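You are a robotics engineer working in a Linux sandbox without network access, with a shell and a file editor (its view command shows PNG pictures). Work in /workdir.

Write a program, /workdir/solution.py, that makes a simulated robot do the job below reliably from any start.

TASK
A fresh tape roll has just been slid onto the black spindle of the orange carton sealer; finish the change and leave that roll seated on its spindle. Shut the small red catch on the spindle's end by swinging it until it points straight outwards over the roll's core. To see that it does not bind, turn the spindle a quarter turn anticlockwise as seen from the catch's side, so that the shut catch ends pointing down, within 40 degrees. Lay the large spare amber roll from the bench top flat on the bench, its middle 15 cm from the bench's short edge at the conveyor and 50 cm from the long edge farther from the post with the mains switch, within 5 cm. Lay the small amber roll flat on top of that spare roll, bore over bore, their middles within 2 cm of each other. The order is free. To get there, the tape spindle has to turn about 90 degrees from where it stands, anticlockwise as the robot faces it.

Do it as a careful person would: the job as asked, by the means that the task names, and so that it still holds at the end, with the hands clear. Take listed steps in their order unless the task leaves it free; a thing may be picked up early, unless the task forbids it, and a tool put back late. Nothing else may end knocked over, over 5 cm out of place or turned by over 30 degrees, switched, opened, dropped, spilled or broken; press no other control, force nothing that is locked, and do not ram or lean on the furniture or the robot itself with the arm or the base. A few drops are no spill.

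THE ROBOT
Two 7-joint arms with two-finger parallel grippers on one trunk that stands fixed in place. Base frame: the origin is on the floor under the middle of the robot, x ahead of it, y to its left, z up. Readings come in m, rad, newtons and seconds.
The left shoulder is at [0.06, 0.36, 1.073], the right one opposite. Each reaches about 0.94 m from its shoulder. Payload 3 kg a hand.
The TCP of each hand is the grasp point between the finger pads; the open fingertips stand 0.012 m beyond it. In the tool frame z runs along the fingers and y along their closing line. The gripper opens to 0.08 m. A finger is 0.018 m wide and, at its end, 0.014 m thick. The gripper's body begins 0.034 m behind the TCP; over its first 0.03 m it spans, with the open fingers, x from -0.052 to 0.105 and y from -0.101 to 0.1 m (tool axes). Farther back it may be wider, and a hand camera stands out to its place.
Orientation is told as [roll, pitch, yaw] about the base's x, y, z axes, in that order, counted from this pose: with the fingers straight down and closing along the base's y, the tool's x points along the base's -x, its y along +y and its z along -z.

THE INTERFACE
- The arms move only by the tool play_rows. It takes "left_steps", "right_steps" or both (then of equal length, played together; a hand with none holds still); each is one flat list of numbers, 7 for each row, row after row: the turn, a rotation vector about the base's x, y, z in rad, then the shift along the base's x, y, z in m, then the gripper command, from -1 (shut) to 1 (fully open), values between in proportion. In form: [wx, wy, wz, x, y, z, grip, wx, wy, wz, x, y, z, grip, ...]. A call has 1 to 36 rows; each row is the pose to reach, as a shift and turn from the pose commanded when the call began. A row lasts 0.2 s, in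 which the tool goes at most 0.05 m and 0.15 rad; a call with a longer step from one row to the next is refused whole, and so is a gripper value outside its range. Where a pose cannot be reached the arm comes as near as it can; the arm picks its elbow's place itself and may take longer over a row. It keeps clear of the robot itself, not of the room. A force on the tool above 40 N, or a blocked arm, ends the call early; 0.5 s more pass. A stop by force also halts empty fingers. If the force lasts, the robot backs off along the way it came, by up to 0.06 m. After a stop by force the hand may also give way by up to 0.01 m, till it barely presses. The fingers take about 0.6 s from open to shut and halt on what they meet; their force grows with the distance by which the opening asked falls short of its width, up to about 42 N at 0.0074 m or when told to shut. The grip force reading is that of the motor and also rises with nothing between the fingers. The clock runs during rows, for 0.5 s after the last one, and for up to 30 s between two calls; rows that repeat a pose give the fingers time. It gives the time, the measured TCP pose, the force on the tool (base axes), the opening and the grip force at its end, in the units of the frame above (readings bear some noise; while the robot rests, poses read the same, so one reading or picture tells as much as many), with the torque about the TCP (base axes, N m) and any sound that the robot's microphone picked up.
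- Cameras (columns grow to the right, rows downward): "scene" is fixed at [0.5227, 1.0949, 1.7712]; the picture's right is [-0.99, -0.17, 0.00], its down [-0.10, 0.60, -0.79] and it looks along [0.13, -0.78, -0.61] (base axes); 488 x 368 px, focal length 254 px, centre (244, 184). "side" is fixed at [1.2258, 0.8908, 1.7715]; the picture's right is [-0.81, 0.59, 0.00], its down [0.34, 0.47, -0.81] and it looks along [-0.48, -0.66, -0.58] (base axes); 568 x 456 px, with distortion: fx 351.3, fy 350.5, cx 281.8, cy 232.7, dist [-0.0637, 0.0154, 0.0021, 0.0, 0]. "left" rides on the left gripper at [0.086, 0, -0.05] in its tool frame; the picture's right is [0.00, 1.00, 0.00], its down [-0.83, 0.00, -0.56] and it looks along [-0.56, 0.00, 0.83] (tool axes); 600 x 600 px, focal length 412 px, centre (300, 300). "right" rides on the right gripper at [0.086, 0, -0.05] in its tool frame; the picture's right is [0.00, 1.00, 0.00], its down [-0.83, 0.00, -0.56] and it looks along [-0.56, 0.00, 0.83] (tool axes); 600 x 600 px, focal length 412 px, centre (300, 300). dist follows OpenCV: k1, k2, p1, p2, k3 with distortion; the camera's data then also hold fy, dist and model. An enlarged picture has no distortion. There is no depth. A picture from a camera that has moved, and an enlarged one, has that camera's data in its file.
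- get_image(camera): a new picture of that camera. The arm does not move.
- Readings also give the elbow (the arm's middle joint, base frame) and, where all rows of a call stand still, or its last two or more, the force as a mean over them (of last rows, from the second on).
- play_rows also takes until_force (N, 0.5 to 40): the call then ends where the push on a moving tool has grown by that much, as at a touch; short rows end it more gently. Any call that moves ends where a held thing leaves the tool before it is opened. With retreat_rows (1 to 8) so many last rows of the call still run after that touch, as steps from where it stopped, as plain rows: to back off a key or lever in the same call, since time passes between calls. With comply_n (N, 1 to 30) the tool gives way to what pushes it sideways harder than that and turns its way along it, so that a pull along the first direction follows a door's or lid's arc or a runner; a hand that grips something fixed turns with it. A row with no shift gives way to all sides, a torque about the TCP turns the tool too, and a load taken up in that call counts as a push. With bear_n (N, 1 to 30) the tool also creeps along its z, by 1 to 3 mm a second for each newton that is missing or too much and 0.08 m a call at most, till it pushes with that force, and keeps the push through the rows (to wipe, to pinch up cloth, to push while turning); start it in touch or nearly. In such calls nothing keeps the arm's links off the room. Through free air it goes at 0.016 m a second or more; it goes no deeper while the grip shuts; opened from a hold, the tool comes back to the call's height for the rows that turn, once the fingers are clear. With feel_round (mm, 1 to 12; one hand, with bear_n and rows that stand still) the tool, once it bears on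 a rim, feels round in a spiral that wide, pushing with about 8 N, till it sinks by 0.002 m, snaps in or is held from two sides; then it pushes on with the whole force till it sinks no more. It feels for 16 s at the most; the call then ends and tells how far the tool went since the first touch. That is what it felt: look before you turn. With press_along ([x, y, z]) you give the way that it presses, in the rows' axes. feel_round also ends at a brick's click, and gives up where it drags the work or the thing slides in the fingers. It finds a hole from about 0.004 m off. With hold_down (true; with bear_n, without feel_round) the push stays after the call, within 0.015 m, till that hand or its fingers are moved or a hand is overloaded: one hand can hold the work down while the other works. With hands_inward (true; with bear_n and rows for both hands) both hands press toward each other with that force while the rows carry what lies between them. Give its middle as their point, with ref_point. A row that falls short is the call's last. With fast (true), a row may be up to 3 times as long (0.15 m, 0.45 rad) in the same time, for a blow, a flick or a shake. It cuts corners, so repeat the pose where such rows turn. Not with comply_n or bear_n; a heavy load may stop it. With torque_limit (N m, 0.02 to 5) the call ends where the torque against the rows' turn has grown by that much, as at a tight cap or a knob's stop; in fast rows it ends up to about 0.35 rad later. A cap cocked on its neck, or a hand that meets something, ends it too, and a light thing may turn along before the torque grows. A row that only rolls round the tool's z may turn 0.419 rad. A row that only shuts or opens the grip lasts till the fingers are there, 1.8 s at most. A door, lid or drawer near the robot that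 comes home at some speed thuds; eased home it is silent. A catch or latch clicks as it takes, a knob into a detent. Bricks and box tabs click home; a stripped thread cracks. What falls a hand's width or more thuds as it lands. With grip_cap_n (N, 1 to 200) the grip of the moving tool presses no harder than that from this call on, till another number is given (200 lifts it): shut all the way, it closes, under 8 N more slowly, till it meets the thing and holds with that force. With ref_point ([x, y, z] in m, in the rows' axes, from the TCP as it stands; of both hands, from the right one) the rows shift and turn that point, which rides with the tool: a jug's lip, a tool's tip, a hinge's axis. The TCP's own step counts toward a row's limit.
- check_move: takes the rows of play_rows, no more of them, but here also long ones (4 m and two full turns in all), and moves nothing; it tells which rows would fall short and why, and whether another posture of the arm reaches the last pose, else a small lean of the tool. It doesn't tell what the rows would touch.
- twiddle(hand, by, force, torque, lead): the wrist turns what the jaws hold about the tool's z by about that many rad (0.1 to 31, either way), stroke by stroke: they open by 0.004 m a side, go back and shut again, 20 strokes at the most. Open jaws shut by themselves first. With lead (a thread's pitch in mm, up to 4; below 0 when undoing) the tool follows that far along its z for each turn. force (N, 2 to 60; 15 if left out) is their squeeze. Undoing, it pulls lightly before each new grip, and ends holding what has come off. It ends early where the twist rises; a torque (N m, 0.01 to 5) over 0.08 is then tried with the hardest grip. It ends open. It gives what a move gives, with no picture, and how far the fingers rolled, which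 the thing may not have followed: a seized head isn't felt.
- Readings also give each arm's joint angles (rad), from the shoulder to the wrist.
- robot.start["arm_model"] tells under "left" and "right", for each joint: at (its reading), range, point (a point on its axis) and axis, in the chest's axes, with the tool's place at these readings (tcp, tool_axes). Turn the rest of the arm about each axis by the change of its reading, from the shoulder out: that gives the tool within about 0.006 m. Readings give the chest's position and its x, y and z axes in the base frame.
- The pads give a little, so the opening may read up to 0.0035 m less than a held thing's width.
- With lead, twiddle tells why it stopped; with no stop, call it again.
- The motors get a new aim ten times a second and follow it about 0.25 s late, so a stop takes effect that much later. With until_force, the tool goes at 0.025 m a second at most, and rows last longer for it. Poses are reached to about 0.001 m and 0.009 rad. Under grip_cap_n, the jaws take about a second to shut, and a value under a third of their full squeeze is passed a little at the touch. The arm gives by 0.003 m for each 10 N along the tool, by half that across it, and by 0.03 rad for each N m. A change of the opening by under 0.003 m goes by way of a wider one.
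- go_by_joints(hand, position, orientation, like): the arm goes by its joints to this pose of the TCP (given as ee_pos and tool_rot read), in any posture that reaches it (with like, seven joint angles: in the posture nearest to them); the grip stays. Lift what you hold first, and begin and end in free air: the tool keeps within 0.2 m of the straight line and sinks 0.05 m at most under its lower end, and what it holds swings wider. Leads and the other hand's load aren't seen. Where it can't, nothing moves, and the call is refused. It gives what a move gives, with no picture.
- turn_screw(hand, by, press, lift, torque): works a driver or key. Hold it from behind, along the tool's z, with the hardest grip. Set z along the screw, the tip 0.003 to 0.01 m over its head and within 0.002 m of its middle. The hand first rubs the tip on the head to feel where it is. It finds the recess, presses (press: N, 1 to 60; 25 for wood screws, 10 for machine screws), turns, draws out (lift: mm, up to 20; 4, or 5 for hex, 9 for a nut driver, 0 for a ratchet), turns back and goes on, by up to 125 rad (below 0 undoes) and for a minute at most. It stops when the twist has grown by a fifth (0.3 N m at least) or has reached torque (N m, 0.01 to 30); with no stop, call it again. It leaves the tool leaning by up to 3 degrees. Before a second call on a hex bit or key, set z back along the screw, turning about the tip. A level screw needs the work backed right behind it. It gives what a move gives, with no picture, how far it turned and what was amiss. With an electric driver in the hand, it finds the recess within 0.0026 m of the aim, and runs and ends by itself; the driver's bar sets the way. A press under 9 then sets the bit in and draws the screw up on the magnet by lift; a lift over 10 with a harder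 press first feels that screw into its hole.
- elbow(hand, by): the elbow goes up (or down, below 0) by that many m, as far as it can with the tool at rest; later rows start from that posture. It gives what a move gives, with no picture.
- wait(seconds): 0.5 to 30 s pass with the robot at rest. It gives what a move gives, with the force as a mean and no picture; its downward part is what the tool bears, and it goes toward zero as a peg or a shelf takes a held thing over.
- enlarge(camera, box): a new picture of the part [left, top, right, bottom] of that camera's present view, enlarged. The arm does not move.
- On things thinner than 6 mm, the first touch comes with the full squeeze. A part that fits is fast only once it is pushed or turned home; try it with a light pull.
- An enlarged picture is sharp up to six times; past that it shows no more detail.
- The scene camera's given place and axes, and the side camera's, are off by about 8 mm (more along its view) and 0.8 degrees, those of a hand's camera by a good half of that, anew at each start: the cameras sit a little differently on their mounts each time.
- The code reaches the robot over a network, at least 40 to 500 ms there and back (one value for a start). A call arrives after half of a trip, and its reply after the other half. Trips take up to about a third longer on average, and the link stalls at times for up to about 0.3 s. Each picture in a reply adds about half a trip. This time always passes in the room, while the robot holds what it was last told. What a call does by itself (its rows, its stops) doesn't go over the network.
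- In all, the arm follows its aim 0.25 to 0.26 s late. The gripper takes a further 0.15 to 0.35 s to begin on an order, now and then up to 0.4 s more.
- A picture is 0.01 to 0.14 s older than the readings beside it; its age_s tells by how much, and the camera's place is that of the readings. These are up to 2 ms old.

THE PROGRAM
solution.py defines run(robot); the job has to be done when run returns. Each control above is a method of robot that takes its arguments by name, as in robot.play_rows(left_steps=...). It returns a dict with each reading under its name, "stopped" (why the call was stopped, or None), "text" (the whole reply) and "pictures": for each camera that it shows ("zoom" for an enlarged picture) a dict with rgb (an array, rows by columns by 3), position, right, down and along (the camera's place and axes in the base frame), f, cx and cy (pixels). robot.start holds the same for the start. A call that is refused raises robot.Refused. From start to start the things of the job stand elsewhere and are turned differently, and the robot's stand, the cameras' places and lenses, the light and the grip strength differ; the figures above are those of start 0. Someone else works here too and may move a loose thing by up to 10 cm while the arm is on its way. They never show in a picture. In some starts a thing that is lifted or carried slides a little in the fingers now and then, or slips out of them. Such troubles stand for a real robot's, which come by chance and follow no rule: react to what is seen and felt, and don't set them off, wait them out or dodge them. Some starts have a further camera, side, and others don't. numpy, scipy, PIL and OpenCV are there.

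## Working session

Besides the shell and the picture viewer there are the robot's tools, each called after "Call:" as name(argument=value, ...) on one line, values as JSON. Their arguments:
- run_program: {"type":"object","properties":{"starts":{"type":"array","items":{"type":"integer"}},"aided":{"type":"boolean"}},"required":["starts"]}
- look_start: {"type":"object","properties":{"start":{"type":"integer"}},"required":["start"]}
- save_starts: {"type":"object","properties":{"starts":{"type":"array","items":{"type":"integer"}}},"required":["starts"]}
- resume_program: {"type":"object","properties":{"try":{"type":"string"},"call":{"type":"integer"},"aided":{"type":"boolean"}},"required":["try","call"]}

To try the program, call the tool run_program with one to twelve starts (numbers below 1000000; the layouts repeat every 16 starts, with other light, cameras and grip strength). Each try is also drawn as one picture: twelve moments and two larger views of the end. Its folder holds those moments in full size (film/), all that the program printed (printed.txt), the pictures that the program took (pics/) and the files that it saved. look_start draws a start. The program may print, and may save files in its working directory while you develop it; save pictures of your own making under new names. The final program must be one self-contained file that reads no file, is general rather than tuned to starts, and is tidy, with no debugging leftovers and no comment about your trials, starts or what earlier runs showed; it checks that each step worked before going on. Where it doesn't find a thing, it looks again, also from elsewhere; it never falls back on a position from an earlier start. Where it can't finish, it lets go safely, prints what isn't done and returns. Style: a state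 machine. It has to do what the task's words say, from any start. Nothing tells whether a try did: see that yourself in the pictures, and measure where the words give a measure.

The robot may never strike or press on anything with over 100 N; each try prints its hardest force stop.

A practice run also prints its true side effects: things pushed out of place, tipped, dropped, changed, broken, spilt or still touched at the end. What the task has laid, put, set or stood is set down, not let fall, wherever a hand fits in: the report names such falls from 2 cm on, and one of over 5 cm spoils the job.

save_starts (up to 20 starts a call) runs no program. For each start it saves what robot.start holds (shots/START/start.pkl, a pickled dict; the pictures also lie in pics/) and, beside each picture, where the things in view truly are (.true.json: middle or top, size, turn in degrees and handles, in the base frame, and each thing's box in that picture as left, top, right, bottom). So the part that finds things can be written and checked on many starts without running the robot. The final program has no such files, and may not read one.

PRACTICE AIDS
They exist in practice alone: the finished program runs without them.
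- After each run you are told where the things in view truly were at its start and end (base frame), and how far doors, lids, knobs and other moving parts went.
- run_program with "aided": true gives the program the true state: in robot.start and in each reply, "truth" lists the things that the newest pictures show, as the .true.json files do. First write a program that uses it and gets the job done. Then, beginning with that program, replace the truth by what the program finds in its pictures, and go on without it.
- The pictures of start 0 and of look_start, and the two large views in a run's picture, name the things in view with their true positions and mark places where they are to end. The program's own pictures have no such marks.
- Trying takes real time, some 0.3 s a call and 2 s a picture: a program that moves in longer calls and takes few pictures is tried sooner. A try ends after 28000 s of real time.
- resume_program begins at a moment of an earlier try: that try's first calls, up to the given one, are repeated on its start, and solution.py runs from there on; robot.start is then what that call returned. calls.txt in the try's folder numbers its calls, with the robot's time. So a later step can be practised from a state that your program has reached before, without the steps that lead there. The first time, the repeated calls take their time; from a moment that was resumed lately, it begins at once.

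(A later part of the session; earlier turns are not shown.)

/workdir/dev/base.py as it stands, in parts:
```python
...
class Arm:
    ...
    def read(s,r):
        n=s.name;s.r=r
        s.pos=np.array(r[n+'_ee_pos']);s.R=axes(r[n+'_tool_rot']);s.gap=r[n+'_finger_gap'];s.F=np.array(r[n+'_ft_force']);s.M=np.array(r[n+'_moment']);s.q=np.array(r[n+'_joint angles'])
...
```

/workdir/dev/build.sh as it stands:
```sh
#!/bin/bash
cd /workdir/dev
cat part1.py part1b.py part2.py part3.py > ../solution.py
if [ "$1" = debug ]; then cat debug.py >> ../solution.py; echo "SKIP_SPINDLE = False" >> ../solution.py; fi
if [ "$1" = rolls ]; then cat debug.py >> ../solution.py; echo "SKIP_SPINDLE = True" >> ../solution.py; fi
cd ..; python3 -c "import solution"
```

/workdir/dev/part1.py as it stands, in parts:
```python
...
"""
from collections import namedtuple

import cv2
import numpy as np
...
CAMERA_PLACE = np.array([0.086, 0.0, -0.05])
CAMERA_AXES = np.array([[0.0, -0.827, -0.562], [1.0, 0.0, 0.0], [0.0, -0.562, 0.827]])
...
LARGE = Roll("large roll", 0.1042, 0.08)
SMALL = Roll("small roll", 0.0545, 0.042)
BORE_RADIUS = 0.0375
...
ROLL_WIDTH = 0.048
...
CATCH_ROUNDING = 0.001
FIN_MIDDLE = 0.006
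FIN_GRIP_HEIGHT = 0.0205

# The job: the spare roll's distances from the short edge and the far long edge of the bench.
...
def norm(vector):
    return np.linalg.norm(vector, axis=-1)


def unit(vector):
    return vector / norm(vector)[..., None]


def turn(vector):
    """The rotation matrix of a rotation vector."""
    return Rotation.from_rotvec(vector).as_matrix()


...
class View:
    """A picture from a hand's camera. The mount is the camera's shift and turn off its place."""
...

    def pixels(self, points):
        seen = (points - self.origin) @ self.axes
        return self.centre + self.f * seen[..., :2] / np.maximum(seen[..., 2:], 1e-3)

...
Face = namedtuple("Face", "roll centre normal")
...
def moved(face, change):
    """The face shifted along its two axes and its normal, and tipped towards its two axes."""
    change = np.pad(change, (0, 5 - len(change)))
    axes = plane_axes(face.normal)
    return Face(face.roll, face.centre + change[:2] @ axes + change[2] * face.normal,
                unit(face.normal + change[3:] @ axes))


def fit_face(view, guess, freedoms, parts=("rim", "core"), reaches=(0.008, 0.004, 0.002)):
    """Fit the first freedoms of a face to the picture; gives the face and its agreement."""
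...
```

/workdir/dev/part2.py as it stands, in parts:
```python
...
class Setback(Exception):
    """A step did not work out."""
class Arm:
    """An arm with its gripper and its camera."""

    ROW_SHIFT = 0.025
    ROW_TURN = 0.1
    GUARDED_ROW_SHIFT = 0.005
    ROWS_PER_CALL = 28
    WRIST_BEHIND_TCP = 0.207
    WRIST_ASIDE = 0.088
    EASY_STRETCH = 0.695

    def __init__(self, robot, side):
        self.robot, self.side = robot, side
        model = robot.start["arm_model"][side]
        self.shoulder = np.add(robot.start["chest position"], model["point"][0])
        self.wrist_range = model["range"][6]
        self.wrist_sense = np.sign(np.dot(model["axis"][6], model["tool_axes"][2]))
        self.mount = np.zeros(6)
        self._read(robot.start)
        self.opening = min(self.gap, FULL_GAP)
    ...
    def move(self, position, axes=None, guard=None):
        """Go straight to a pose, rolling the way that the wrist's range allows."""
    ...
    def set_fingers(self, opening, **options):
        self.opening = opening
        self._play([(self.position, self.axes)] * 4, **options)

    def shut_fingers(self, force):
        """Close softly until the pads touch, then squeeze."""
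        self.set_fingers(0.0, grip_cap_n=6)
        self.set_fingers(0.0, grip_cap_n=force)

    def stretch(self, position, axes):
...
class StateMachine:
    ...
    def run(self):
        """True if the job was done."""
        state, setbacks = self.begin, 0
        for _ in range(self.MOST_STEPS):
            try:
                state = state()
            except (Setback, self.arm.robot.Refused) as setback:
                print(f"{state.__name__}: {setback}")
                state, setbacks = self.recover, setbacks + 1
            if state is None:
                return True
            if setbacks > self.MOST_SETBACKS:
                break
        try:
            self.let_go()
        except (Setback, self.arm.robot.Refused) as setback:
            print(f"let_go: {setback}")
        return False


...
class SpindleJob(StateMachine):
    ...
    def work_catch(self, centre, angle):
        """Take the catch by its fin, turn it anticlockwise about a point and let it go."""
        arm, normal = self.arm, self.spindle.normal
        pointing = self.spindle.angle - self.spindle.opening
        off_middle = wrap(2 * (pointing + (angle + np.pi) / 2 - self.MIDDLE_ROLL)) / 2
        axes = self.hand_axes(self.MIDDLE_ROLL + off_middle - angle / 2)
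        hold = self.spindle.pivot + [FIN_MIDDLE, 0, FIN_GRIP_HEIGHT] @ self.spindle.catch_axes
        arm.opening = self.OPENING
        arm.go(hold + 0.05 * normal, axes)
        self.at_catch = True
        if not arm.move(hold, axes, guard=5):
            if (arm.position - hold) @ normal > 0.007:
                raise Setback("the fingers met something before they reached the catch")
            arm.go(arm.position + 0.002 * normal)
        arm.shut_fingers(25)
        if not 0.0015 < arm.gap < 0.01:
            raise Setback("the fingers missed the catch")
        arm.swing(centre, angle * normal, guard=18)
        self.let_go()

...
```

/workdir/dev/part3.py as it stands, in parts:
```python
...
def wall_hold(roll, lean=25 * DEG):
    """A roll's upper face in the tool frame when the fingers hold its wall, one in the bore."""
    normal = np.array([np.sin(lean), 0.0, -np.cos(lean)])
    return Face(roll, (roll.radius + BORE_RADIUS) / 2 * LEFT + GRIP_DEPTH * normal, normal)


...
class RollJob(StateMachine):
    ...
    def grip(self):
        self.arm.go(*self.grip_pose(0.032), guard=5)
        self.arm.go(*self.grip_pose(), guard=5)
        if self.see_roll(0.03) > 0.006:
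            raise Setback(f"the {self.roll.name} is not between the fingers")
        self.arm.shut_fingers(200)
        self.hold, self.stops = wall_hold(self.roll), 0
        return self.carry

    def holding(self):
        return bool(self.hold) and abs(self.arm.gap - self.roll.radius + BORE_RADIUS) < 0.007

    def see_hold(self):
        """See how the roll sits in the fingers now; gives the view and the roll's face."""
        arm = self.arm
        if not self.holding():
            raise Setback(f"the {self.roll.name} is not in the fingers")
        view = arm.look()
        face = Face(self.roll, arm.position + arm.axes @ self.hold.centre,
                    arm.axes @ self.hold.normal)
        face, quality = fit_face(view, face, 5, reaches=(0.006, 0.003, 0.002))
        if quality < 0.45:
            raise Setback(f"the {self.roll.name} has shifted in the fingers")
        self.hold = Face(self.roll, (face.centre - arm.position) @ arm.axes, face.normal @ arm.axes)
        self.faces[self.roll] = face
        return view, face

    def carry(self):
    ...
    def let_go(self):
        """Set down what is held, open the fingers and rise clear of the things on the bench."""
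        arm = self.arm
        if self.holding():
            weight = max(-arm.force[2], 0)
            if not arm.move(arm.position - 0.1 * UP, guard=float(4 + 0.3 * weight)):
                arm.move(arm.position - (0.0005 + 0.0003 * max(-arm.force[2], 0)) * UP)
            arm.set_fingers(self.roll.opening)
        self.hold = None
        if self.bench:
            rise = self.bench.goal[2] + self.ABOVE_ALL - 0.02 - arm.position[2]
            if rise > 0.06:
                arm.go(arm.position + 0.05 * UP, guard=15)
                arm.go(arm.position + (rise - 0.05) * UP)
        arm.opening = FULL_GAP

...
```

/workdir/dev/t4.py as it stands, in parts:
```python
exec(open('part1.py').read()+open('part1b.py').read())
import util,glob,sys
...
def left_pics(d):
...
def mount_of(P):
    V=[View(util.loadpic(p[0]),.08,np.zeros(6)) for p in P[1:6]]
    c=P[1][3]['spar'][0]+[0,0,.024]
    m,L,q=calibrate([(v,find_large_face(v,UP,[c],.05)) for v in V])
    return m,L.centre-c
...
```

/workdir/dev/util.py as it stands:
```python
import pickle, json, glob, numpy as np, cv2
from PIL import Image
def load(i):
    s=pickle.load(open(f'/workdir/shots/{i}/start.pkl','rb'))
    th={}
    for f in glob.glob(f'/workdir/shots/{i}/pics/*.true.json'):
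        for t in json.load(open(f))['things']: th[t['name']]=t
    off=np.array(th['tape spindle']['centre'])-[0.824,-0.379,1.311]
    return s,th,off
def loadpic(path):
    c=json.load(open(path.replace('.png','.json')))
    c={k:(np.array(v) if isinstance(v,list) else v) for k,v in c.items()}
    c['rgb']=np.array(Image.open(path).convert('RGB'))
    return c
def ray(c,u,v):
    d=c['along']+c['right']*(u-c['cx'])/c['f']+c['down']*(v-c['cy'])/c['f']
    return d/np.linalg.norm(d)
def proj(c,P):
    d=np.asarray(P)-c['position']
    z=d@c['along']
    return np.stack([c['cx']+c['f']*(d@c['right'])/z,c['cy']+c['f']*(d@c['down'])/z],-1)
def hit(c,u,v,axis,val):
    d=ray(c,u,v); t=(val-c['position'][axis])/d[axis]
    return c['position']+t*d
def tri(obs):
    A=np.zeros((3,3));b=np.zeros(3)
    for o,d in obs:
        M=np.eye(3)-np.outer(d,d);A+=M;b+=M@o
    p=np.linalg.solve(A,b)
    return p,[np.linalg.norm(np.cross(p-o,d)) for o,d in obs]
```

View /workdir/pics/a.png

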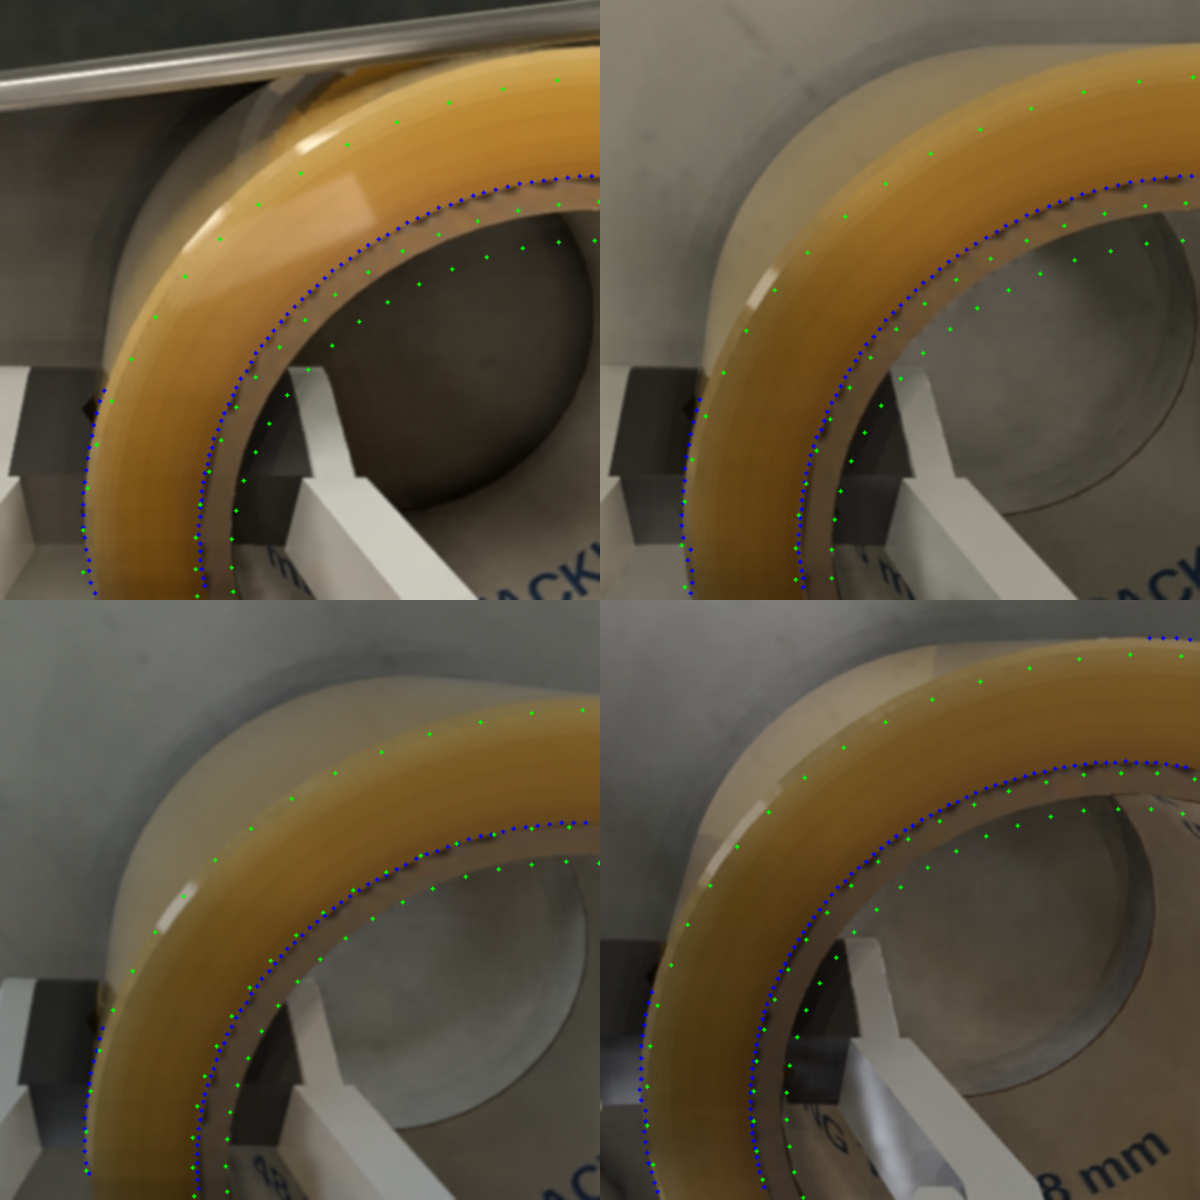

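```bash
cd /workdir/dev && python3 - <<'EOF'
s=open('part1.py').read()
s=s.replace("from collections import namedtuple\n","from collections import namedtuple\nfrom copy import copy\n")
s=s.replace('''    def pixels(self, points):
''','''    def of_held_thing(self, position, axes):
        """This view in the frame of the hand with this pose, whose fingers hide nothing."""
        view = copy(self)
        view.origin, view.axes = (self.origin - position) @ axes, axes.T @ self.axes
        view.clear = np.pad(np.ones_like(self.clear[3:-3, 3:-3]), 3)
        return view

    def pixels(self, points):
''')
s=s.replace('''    """The face shifted along its two axes and its normal, and tipped towards its two axes."""''','''    """The face shifted along its two axes and its normal, then tipped about its two axes."""''')
s=s.replace("unit(face.normal + change[3:] @ axes))","turn(change[3:] @ axes) @ face.normal)")
open('part1.py','w').write(s)
EOF
cat > t6.py <<'EOF'
exec(open('t4.py').read().split("if __name__")[0])
exec(open('part3.py').read().split("class RollJob")[0])
for d in sys.argv[1:]:
  P=left_pics(d);m,off=mount_of(P);ims=[];prev={}
  print(d,(off*1e3).round(1))
  for f,state,gap,T in P:
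    if state!='carry': prev={};continue
    if gap>.05: continue
    roll=LARGE if gap>.05 else SMALL;c,t=T['spar' if gap>.05 else 'hand']
    v=View(util.loadpic(f),gap,m)
    axes=v.given_axes@CAMERA_AXES.T;pos=v.given_origin-axes@CAMERA_PLACE
    out=''
    for mode in (2,3,4):
        hold=prev.get(mode,wall_hold(roll))
        H,q=fit_face(v.of_held_thing(pos,axes),hold,mode,reaches=(.008,.004,.002))
        h=Face(roll,pos+axes@H.centre,axes@H.normal);prev[mode]=H
        out+=' | q%.2f %-17s t%4.1f'%(q,((h.centre-.024*h.normal-c-off)*1e3).round(1),np.degrees(np.arccos(min(1,h.normal[2]))))
    print(f[-12:-9],roll.name[0],'t%4.1f'%t,out)
EOF
python3 t6.py ../runs/013_start* ../runs/012_start1
```

```text
../runs/013_start10 [ 1.6  0.6 -0.6]
115 s t 0.0  | q1.00 [0.2 0.8 1.2]     t 0.9 | q1.00 [0.2 0.9 1.3]     t 0.9 | q1.00 [0.1 0.8 1.4]     t 0.9
117 s t 4.0  | q1.00 [0.2 1.2 1. ]     t 3.8 | q1.00 [0.3 1.2 1.3]     t 3.8 | q1.00 [0.2 1.1 1.3]     t 3.7
120 s t 5.0  | q1.00 [0.6 0.2 1.1]     t 4.6 | q1.00 [0.6 0.2 1.1]     t 4.6 | q1.00 [0.7 0.3 1.1]     t 4.7
122 s t 6.0  | q1.00 [0.2 0.4 1.4]     t 5.5 | q1.00 [0.3 0.4 1.6]     t 5.5 | q1.00 [0.3 0.5 1.6]     t 5.6
126 s t 6.0  | q0.96 [-0.1  0.3  1.8]  t 6.2 | q0.96 [-0.   0.4  2. ]  t 6.2 | q0.96 [-0.1  0.3  2.2]  t 6.0
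../runs/013_start14 [-0.  -1.4  0.7]
118 s t 0.0  | q1.00 [ 1.4 -0.3  0.2]  t 0.9 | q1.00 [ 1.6 -0.   1. ]  t 0.9 | q1.00 [ 1.5 -0.1  1. ]  t 0.9
120 s t 0.0  | q1.00 [ 0.7 -0.7  0.1]  t 0.9 | q1.00 [ 0.9 -0.4  0.9]  t 0.9 | q1.00 [ 0.9 -0.4  0.9]  t 0.9
124 s t 1.0  | q0.98 [ 1.2 -0.5  0.2]  t 1.1 | q1.00 [ 1.3 -0.3  0.7]  t 1.1 | q1.00 [ 1.5 -0.2  0.7]  t 1.1
127 s t 1.0  | q1.00 [ 0.6 -0.5  0.1]  t 1.1 | q1.00 [ 0.7 -0.3  0.7]  t 1.1 | q1.00 [ 0.8 -0.1  0.7]  t 1.1
130 s t 0.0  | q0.93 [ 0.4 -0.2  0.7]  t 1.0 | q0.93 [ 0.5 -0.1  1.1]  t 1.0 | q0.92 [0.6 0.1 1.1]     t 0.9
../runs/013_start15 [-1.6  0.5  0.3]
128 s t 1.0  | q1.00 [-1.3  0.8  1.4]  t 1.1 | q1.00 [-0.9  0.9  0.7]  t 1.1 | q1.00 [-1.   0.9  0.7]  t 1.1
152 s t 0.0  | q1.00 [-0.6  0.7  0.8]  t 1.0 | q1.00 [-1.   0.6  1.6]  t 1.0 | q1.00 [-0.8  0.6  1.6]  t 1.2
154 s t 1.0  | q1.00 [-0.5 -0.   0.8]  t 1.1 | q1.00 [-0.7 -0.1  1.3]  t 1.1 | q1.00 [-0.7 -0.1  1.4]  t 1.2
159 s t 1.0  | q1.00 [ 1.2 -0.3  0.5]  t 0.9 | q1.00 [ 1.2 -0.2  0.8]  t 0.9 | q1.00 [1.5 0.  0.6]     t 1.0
161 s t 1.0  | q1.00 [ 1.  -0.2  0.7]  t 0.9 | q1.00 [ 1.1 -0.   1.2]  t 0.9 | q1.00 [1.2 0.1 1.2]     t 0.9
164 s t 1.0  | q0.95 [ 1.  -0.6  0.4]  t 1.0 | q0.95 [ 1.1 -0.3  1.2]  t 1.0 | q0.95 [ 0.8 -0.6  1.3]  t 1.0
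../runs/013_start2 [ 0.3  1.5 -0.2]
118 s t 0.0  | q1.00 [-0.5  0.4 -0.2]  t 0.9 | q1.00 [-0.2  0.7  0.9]  t 0.9 | q1.00 [0.1 1.  0.8]     t 1.3
120 s t 4.0  | q1.00 [-0.3 -0.   0.1]  t 3.8 | q1.00 [-0.   0.2  1.2]  t 3.8 | q1.00 [0.2 0.5 1.1]     t 4.0
124 s t 4.0  | q1.00 [-0.1  0.6 -0.4]  t 4.2 | q1.00 [0.2 0.8 0.6]     t 4.2 | q1.00 [0.5 1.2 0.5]     t 4.6
126 s t 4.0  | q0.99 [-0.5  0.1 -0.4]  t 4.3 | q1.00 [-0.2  0.3  0.6]  t 4.3 | q0.99 [0.1 0.6 0.4]     t 4.6
130 s t 4.0  | q0.88 [-0.8  0.  -0.3]  t 4.3 | q0.88 [-0.6  0.3  0.6]  t 4.3 | q0.87 [-0.7  0.1  0.8]  t 4.2
../runs/013_start6 [-0.4  0.7 -0. ]
118 s t 0.0  | q0.93 [ 0.   0.2 -0.4]  t 0.9 | q0.96 [0.  0.6 0.9]     t 0.9 | q0.95 [0.1 1.  0.7]     t 1.1
120 s t 4.0  | q0.95 [ 0.3  0.5 -0.2]  t 4.0 | q0.96 [0.4 0.9 1.1]     t 4.0 | q0.96 [0.4 1.3 0.9]     t 4.5
124 s t 5.0  | q0.97 [-0.  -0.2 -0.5]  t 4.8 | q1.00 [0.3 0.1 0.8]     t 4.8 | q1.00 [0.5 0.3 0.8]     t 5.1
126 s t 5.0  | q0.97 [ 0.  -0.1  0. ]  t 4.8 | q0.99 [0.4 0.2 1.4]     t 4.8 | q1.00 [0.6 0.4 1.4]     t 5.1
130 s t 5.0  | q0.86 [ 0.2 -0.3 -0.2]  t 5.1 | q0.87 [ 0.4 -0.1  0.9]  t 5.1 | q0.87 [ 0.4 -0.   0.9]  t 5.2
../runs/013_start8 [-0.2 -1.5  0.5]
119 s t 0.0  | q1.00 [-0.2 -0.  -0.2]  t 0.9 | q1.00 [0.  0.5 1.2]     t 0.9 | q1.00 [0.  0.5 1.2]     t 1.0
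121 s t 1.0  | q1.00 [-1.  -0.6 -0.1]  t 1.3 | q1.00 [-0.7 -0.   1.4]  t 1.3 | q1.00 [-0.7  0.   1.4]  t 1.3
125 s t 0.0  | q0.98 [-0.3  0.1 -0.1]  t 1.1 | q0.97 [-0.1  0.6  1.1]  t 1.1 | q0.97 [-0.   0.7  1.1]  t 1.0
127 s t 0.0  | q1.00 [-0.7 -0.5  0.1]  t 1.1 | q0.97 [-0.5  0.1  1.5]  t 1.1 | q0.97 [-0.4  0.2  1.5]  t 1.1
131 s t 0.0  | q0.93 [-0.7 -0.6  0.2]  t 1.1 | q0.92 [-0.5 -0.1  1.4]  t 1.1 | q0.92 [-0.3  0.   1.3]  t 1.1
../runs/012_start1 [-1.7 -1.  -0.2]
072 s t 0.0  | q0.93 [ 0.1 -1.  -0.9]  t 0.9 | q1.00 [0.5 0.1 1.3]     t 0.9 | q1.00 [ 0.4 -0.1  1.2]  t 0.9
074 s t 1.0  | q0.93 [ 0.4 -0.9 -0.7]  t 1.0 | q0.97 [0.8 0.1 1.4]     t 1.0 | q0.99 [0.7 0.  1.6]     t 1.2
077 s t 1.0  | q0.93 [-0.2 -0.6 -1.4]  t 1.4 | q1.00 [0.3 0.5 0.9]     t 1.4 | q1.00 [0.  0.3 1. ]     t 1.7
079 s t 1.0  | q0.95 [-0.  -0.7 -0.5]  t 1.3 | q1.00 [0.4 0.2 1.4]     t 1.3 | q1.00 [0.5 0.3 1.2]     t 1.1
083 s t 1.0  | q0.91 [ 0.6 -0.6 -1.3]  t 1.2 | q0.94 [0.9 0.3 0.6]     t 1.2 | q0.96 [0.8 0.4 0.8]     t 1.3
```

```bash
cd /workdir/dev && python3 - <<'EOF'
def sub(s,a,b):
    assert s.count(a)==1,(a,s.count(a))
    return s.replace(a,b)
s=open('part1.py').read()
s=sub(s,'FIN_MIDDLE = 0.006\n','FIN_MIDDLE = 0.006\nFIN_GAP = 0.007\n')
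open('part1.py','w').write(s)
s=open('part2.py').read()
s=sub(s,'''    def shut_fingers(self, force):
        """Close softly until the pads touch, then squeeze."""
        self.set_fingers(0.0, grip_cap_n=6)
        self.set_fingers(0.0, grip_cap_n=force)
''','''    def shut_fingers(self, width, force):
        """Close softly to a thing's width, squeeze it, and give way to any push on the hand."""
        self.set_fingers(width, grip_cap_n=6)
        self.set_fingers(0.0, grip_cap_n=force)
        self.move(self.position + self.GIVE_PER_NEWTON * self.force)
''')
s=sub(s,"    EASY_STRETCH = 0.695\n","    EASY_STRETCH = 0.695\n    GIVE_PER_NEWTON = 0.00015\n")
s=sub(s,"arm.shut_fingers(25)","arm.shut_fingers(FIN_GAP, 25)")
s=sub(s,'''        state, setbacks = self.begin, 0
''','''        troubles = (Setback, ValueError, self.arm.robot.Refused)
        state, setbacks = self.begin, 0
''')
s=s.replace("except (Setback, self.arm.robot.Refused) as setback:","except troubles as setback:")
open('part2.py','w').write(s)
s=open('part3.py').read()
s=sub(s,"self.arm.shut_fingers(200)","self.arm.shut_fingers(self.roll.radius - BORE_RADIUS, 200)")
s=sub(s,'''        face = Face(self.roll, arm.position + arm.axes @ self.hold.centre,
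                    arm.axes @ self.hold.normal)
        face, quality = fit_face(view, face, 5, reaches=(0.006, 0.003, 0.002))
        if quality < 0.45:
            raise Setback(f"the {self.roll.name} has shifted in the fingers")
        self.hold = Face(self.roll, (face.centre - arm.position) @ arm.axes, face.normal @ arm.axes)
        self.faces[self.roll] = face
        return view, face
''','''        can_sag = self.roll is LARGE
        hold, quality = fit_face(view.of_held_thing(arm.position, arm.axes), self.hold, 4 + can_sag)
        if quality < 0.45:
            raise Setback(f"the {self.roll.name} has shifted in the fingers")
        self.hold = hold
        self.faces[self.roll] = self.held_face()
        return view, self.faces[self.roll]
''')
s=sub(s,'''    def see_hold(self):
''','''    def held_face(self):
        return Face(self.roll, self.arm.position + self.arm.axes @ self.hold.centre,
                    self.arm.axes @ self.hold.normal)

    def see_hold(self):
''')
s=sub(s,'''        if self.holding():
            weight''','''        if self.holding():
            to_large = self.faces[LARGE].centre - self.held_face().centre
            if (self.roll is SMALL and to_large[2] < -ROLL_WIDTH
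                    and 0.02 < norm(to_large[:2]) < LARGE.radius + SMALL.radius):
                arm.move(arm.position + to_large * [1, 1, 0], guard=10)
            weight''')
s=sub(s,'''"""Set down what is held, open the fingers and rise clear of the things on the bench."""''','''"""Set down what is held where it lies firm, open the fingers and rise clear."""''')
open('part3.py','w').write(s)
EOF
./build.sh debug; cat ../runs/013_start2/printed.txt; ls ../runs/013_start2/../ | tail -3
```

```text
013_start2
013_start6
013_start8
```

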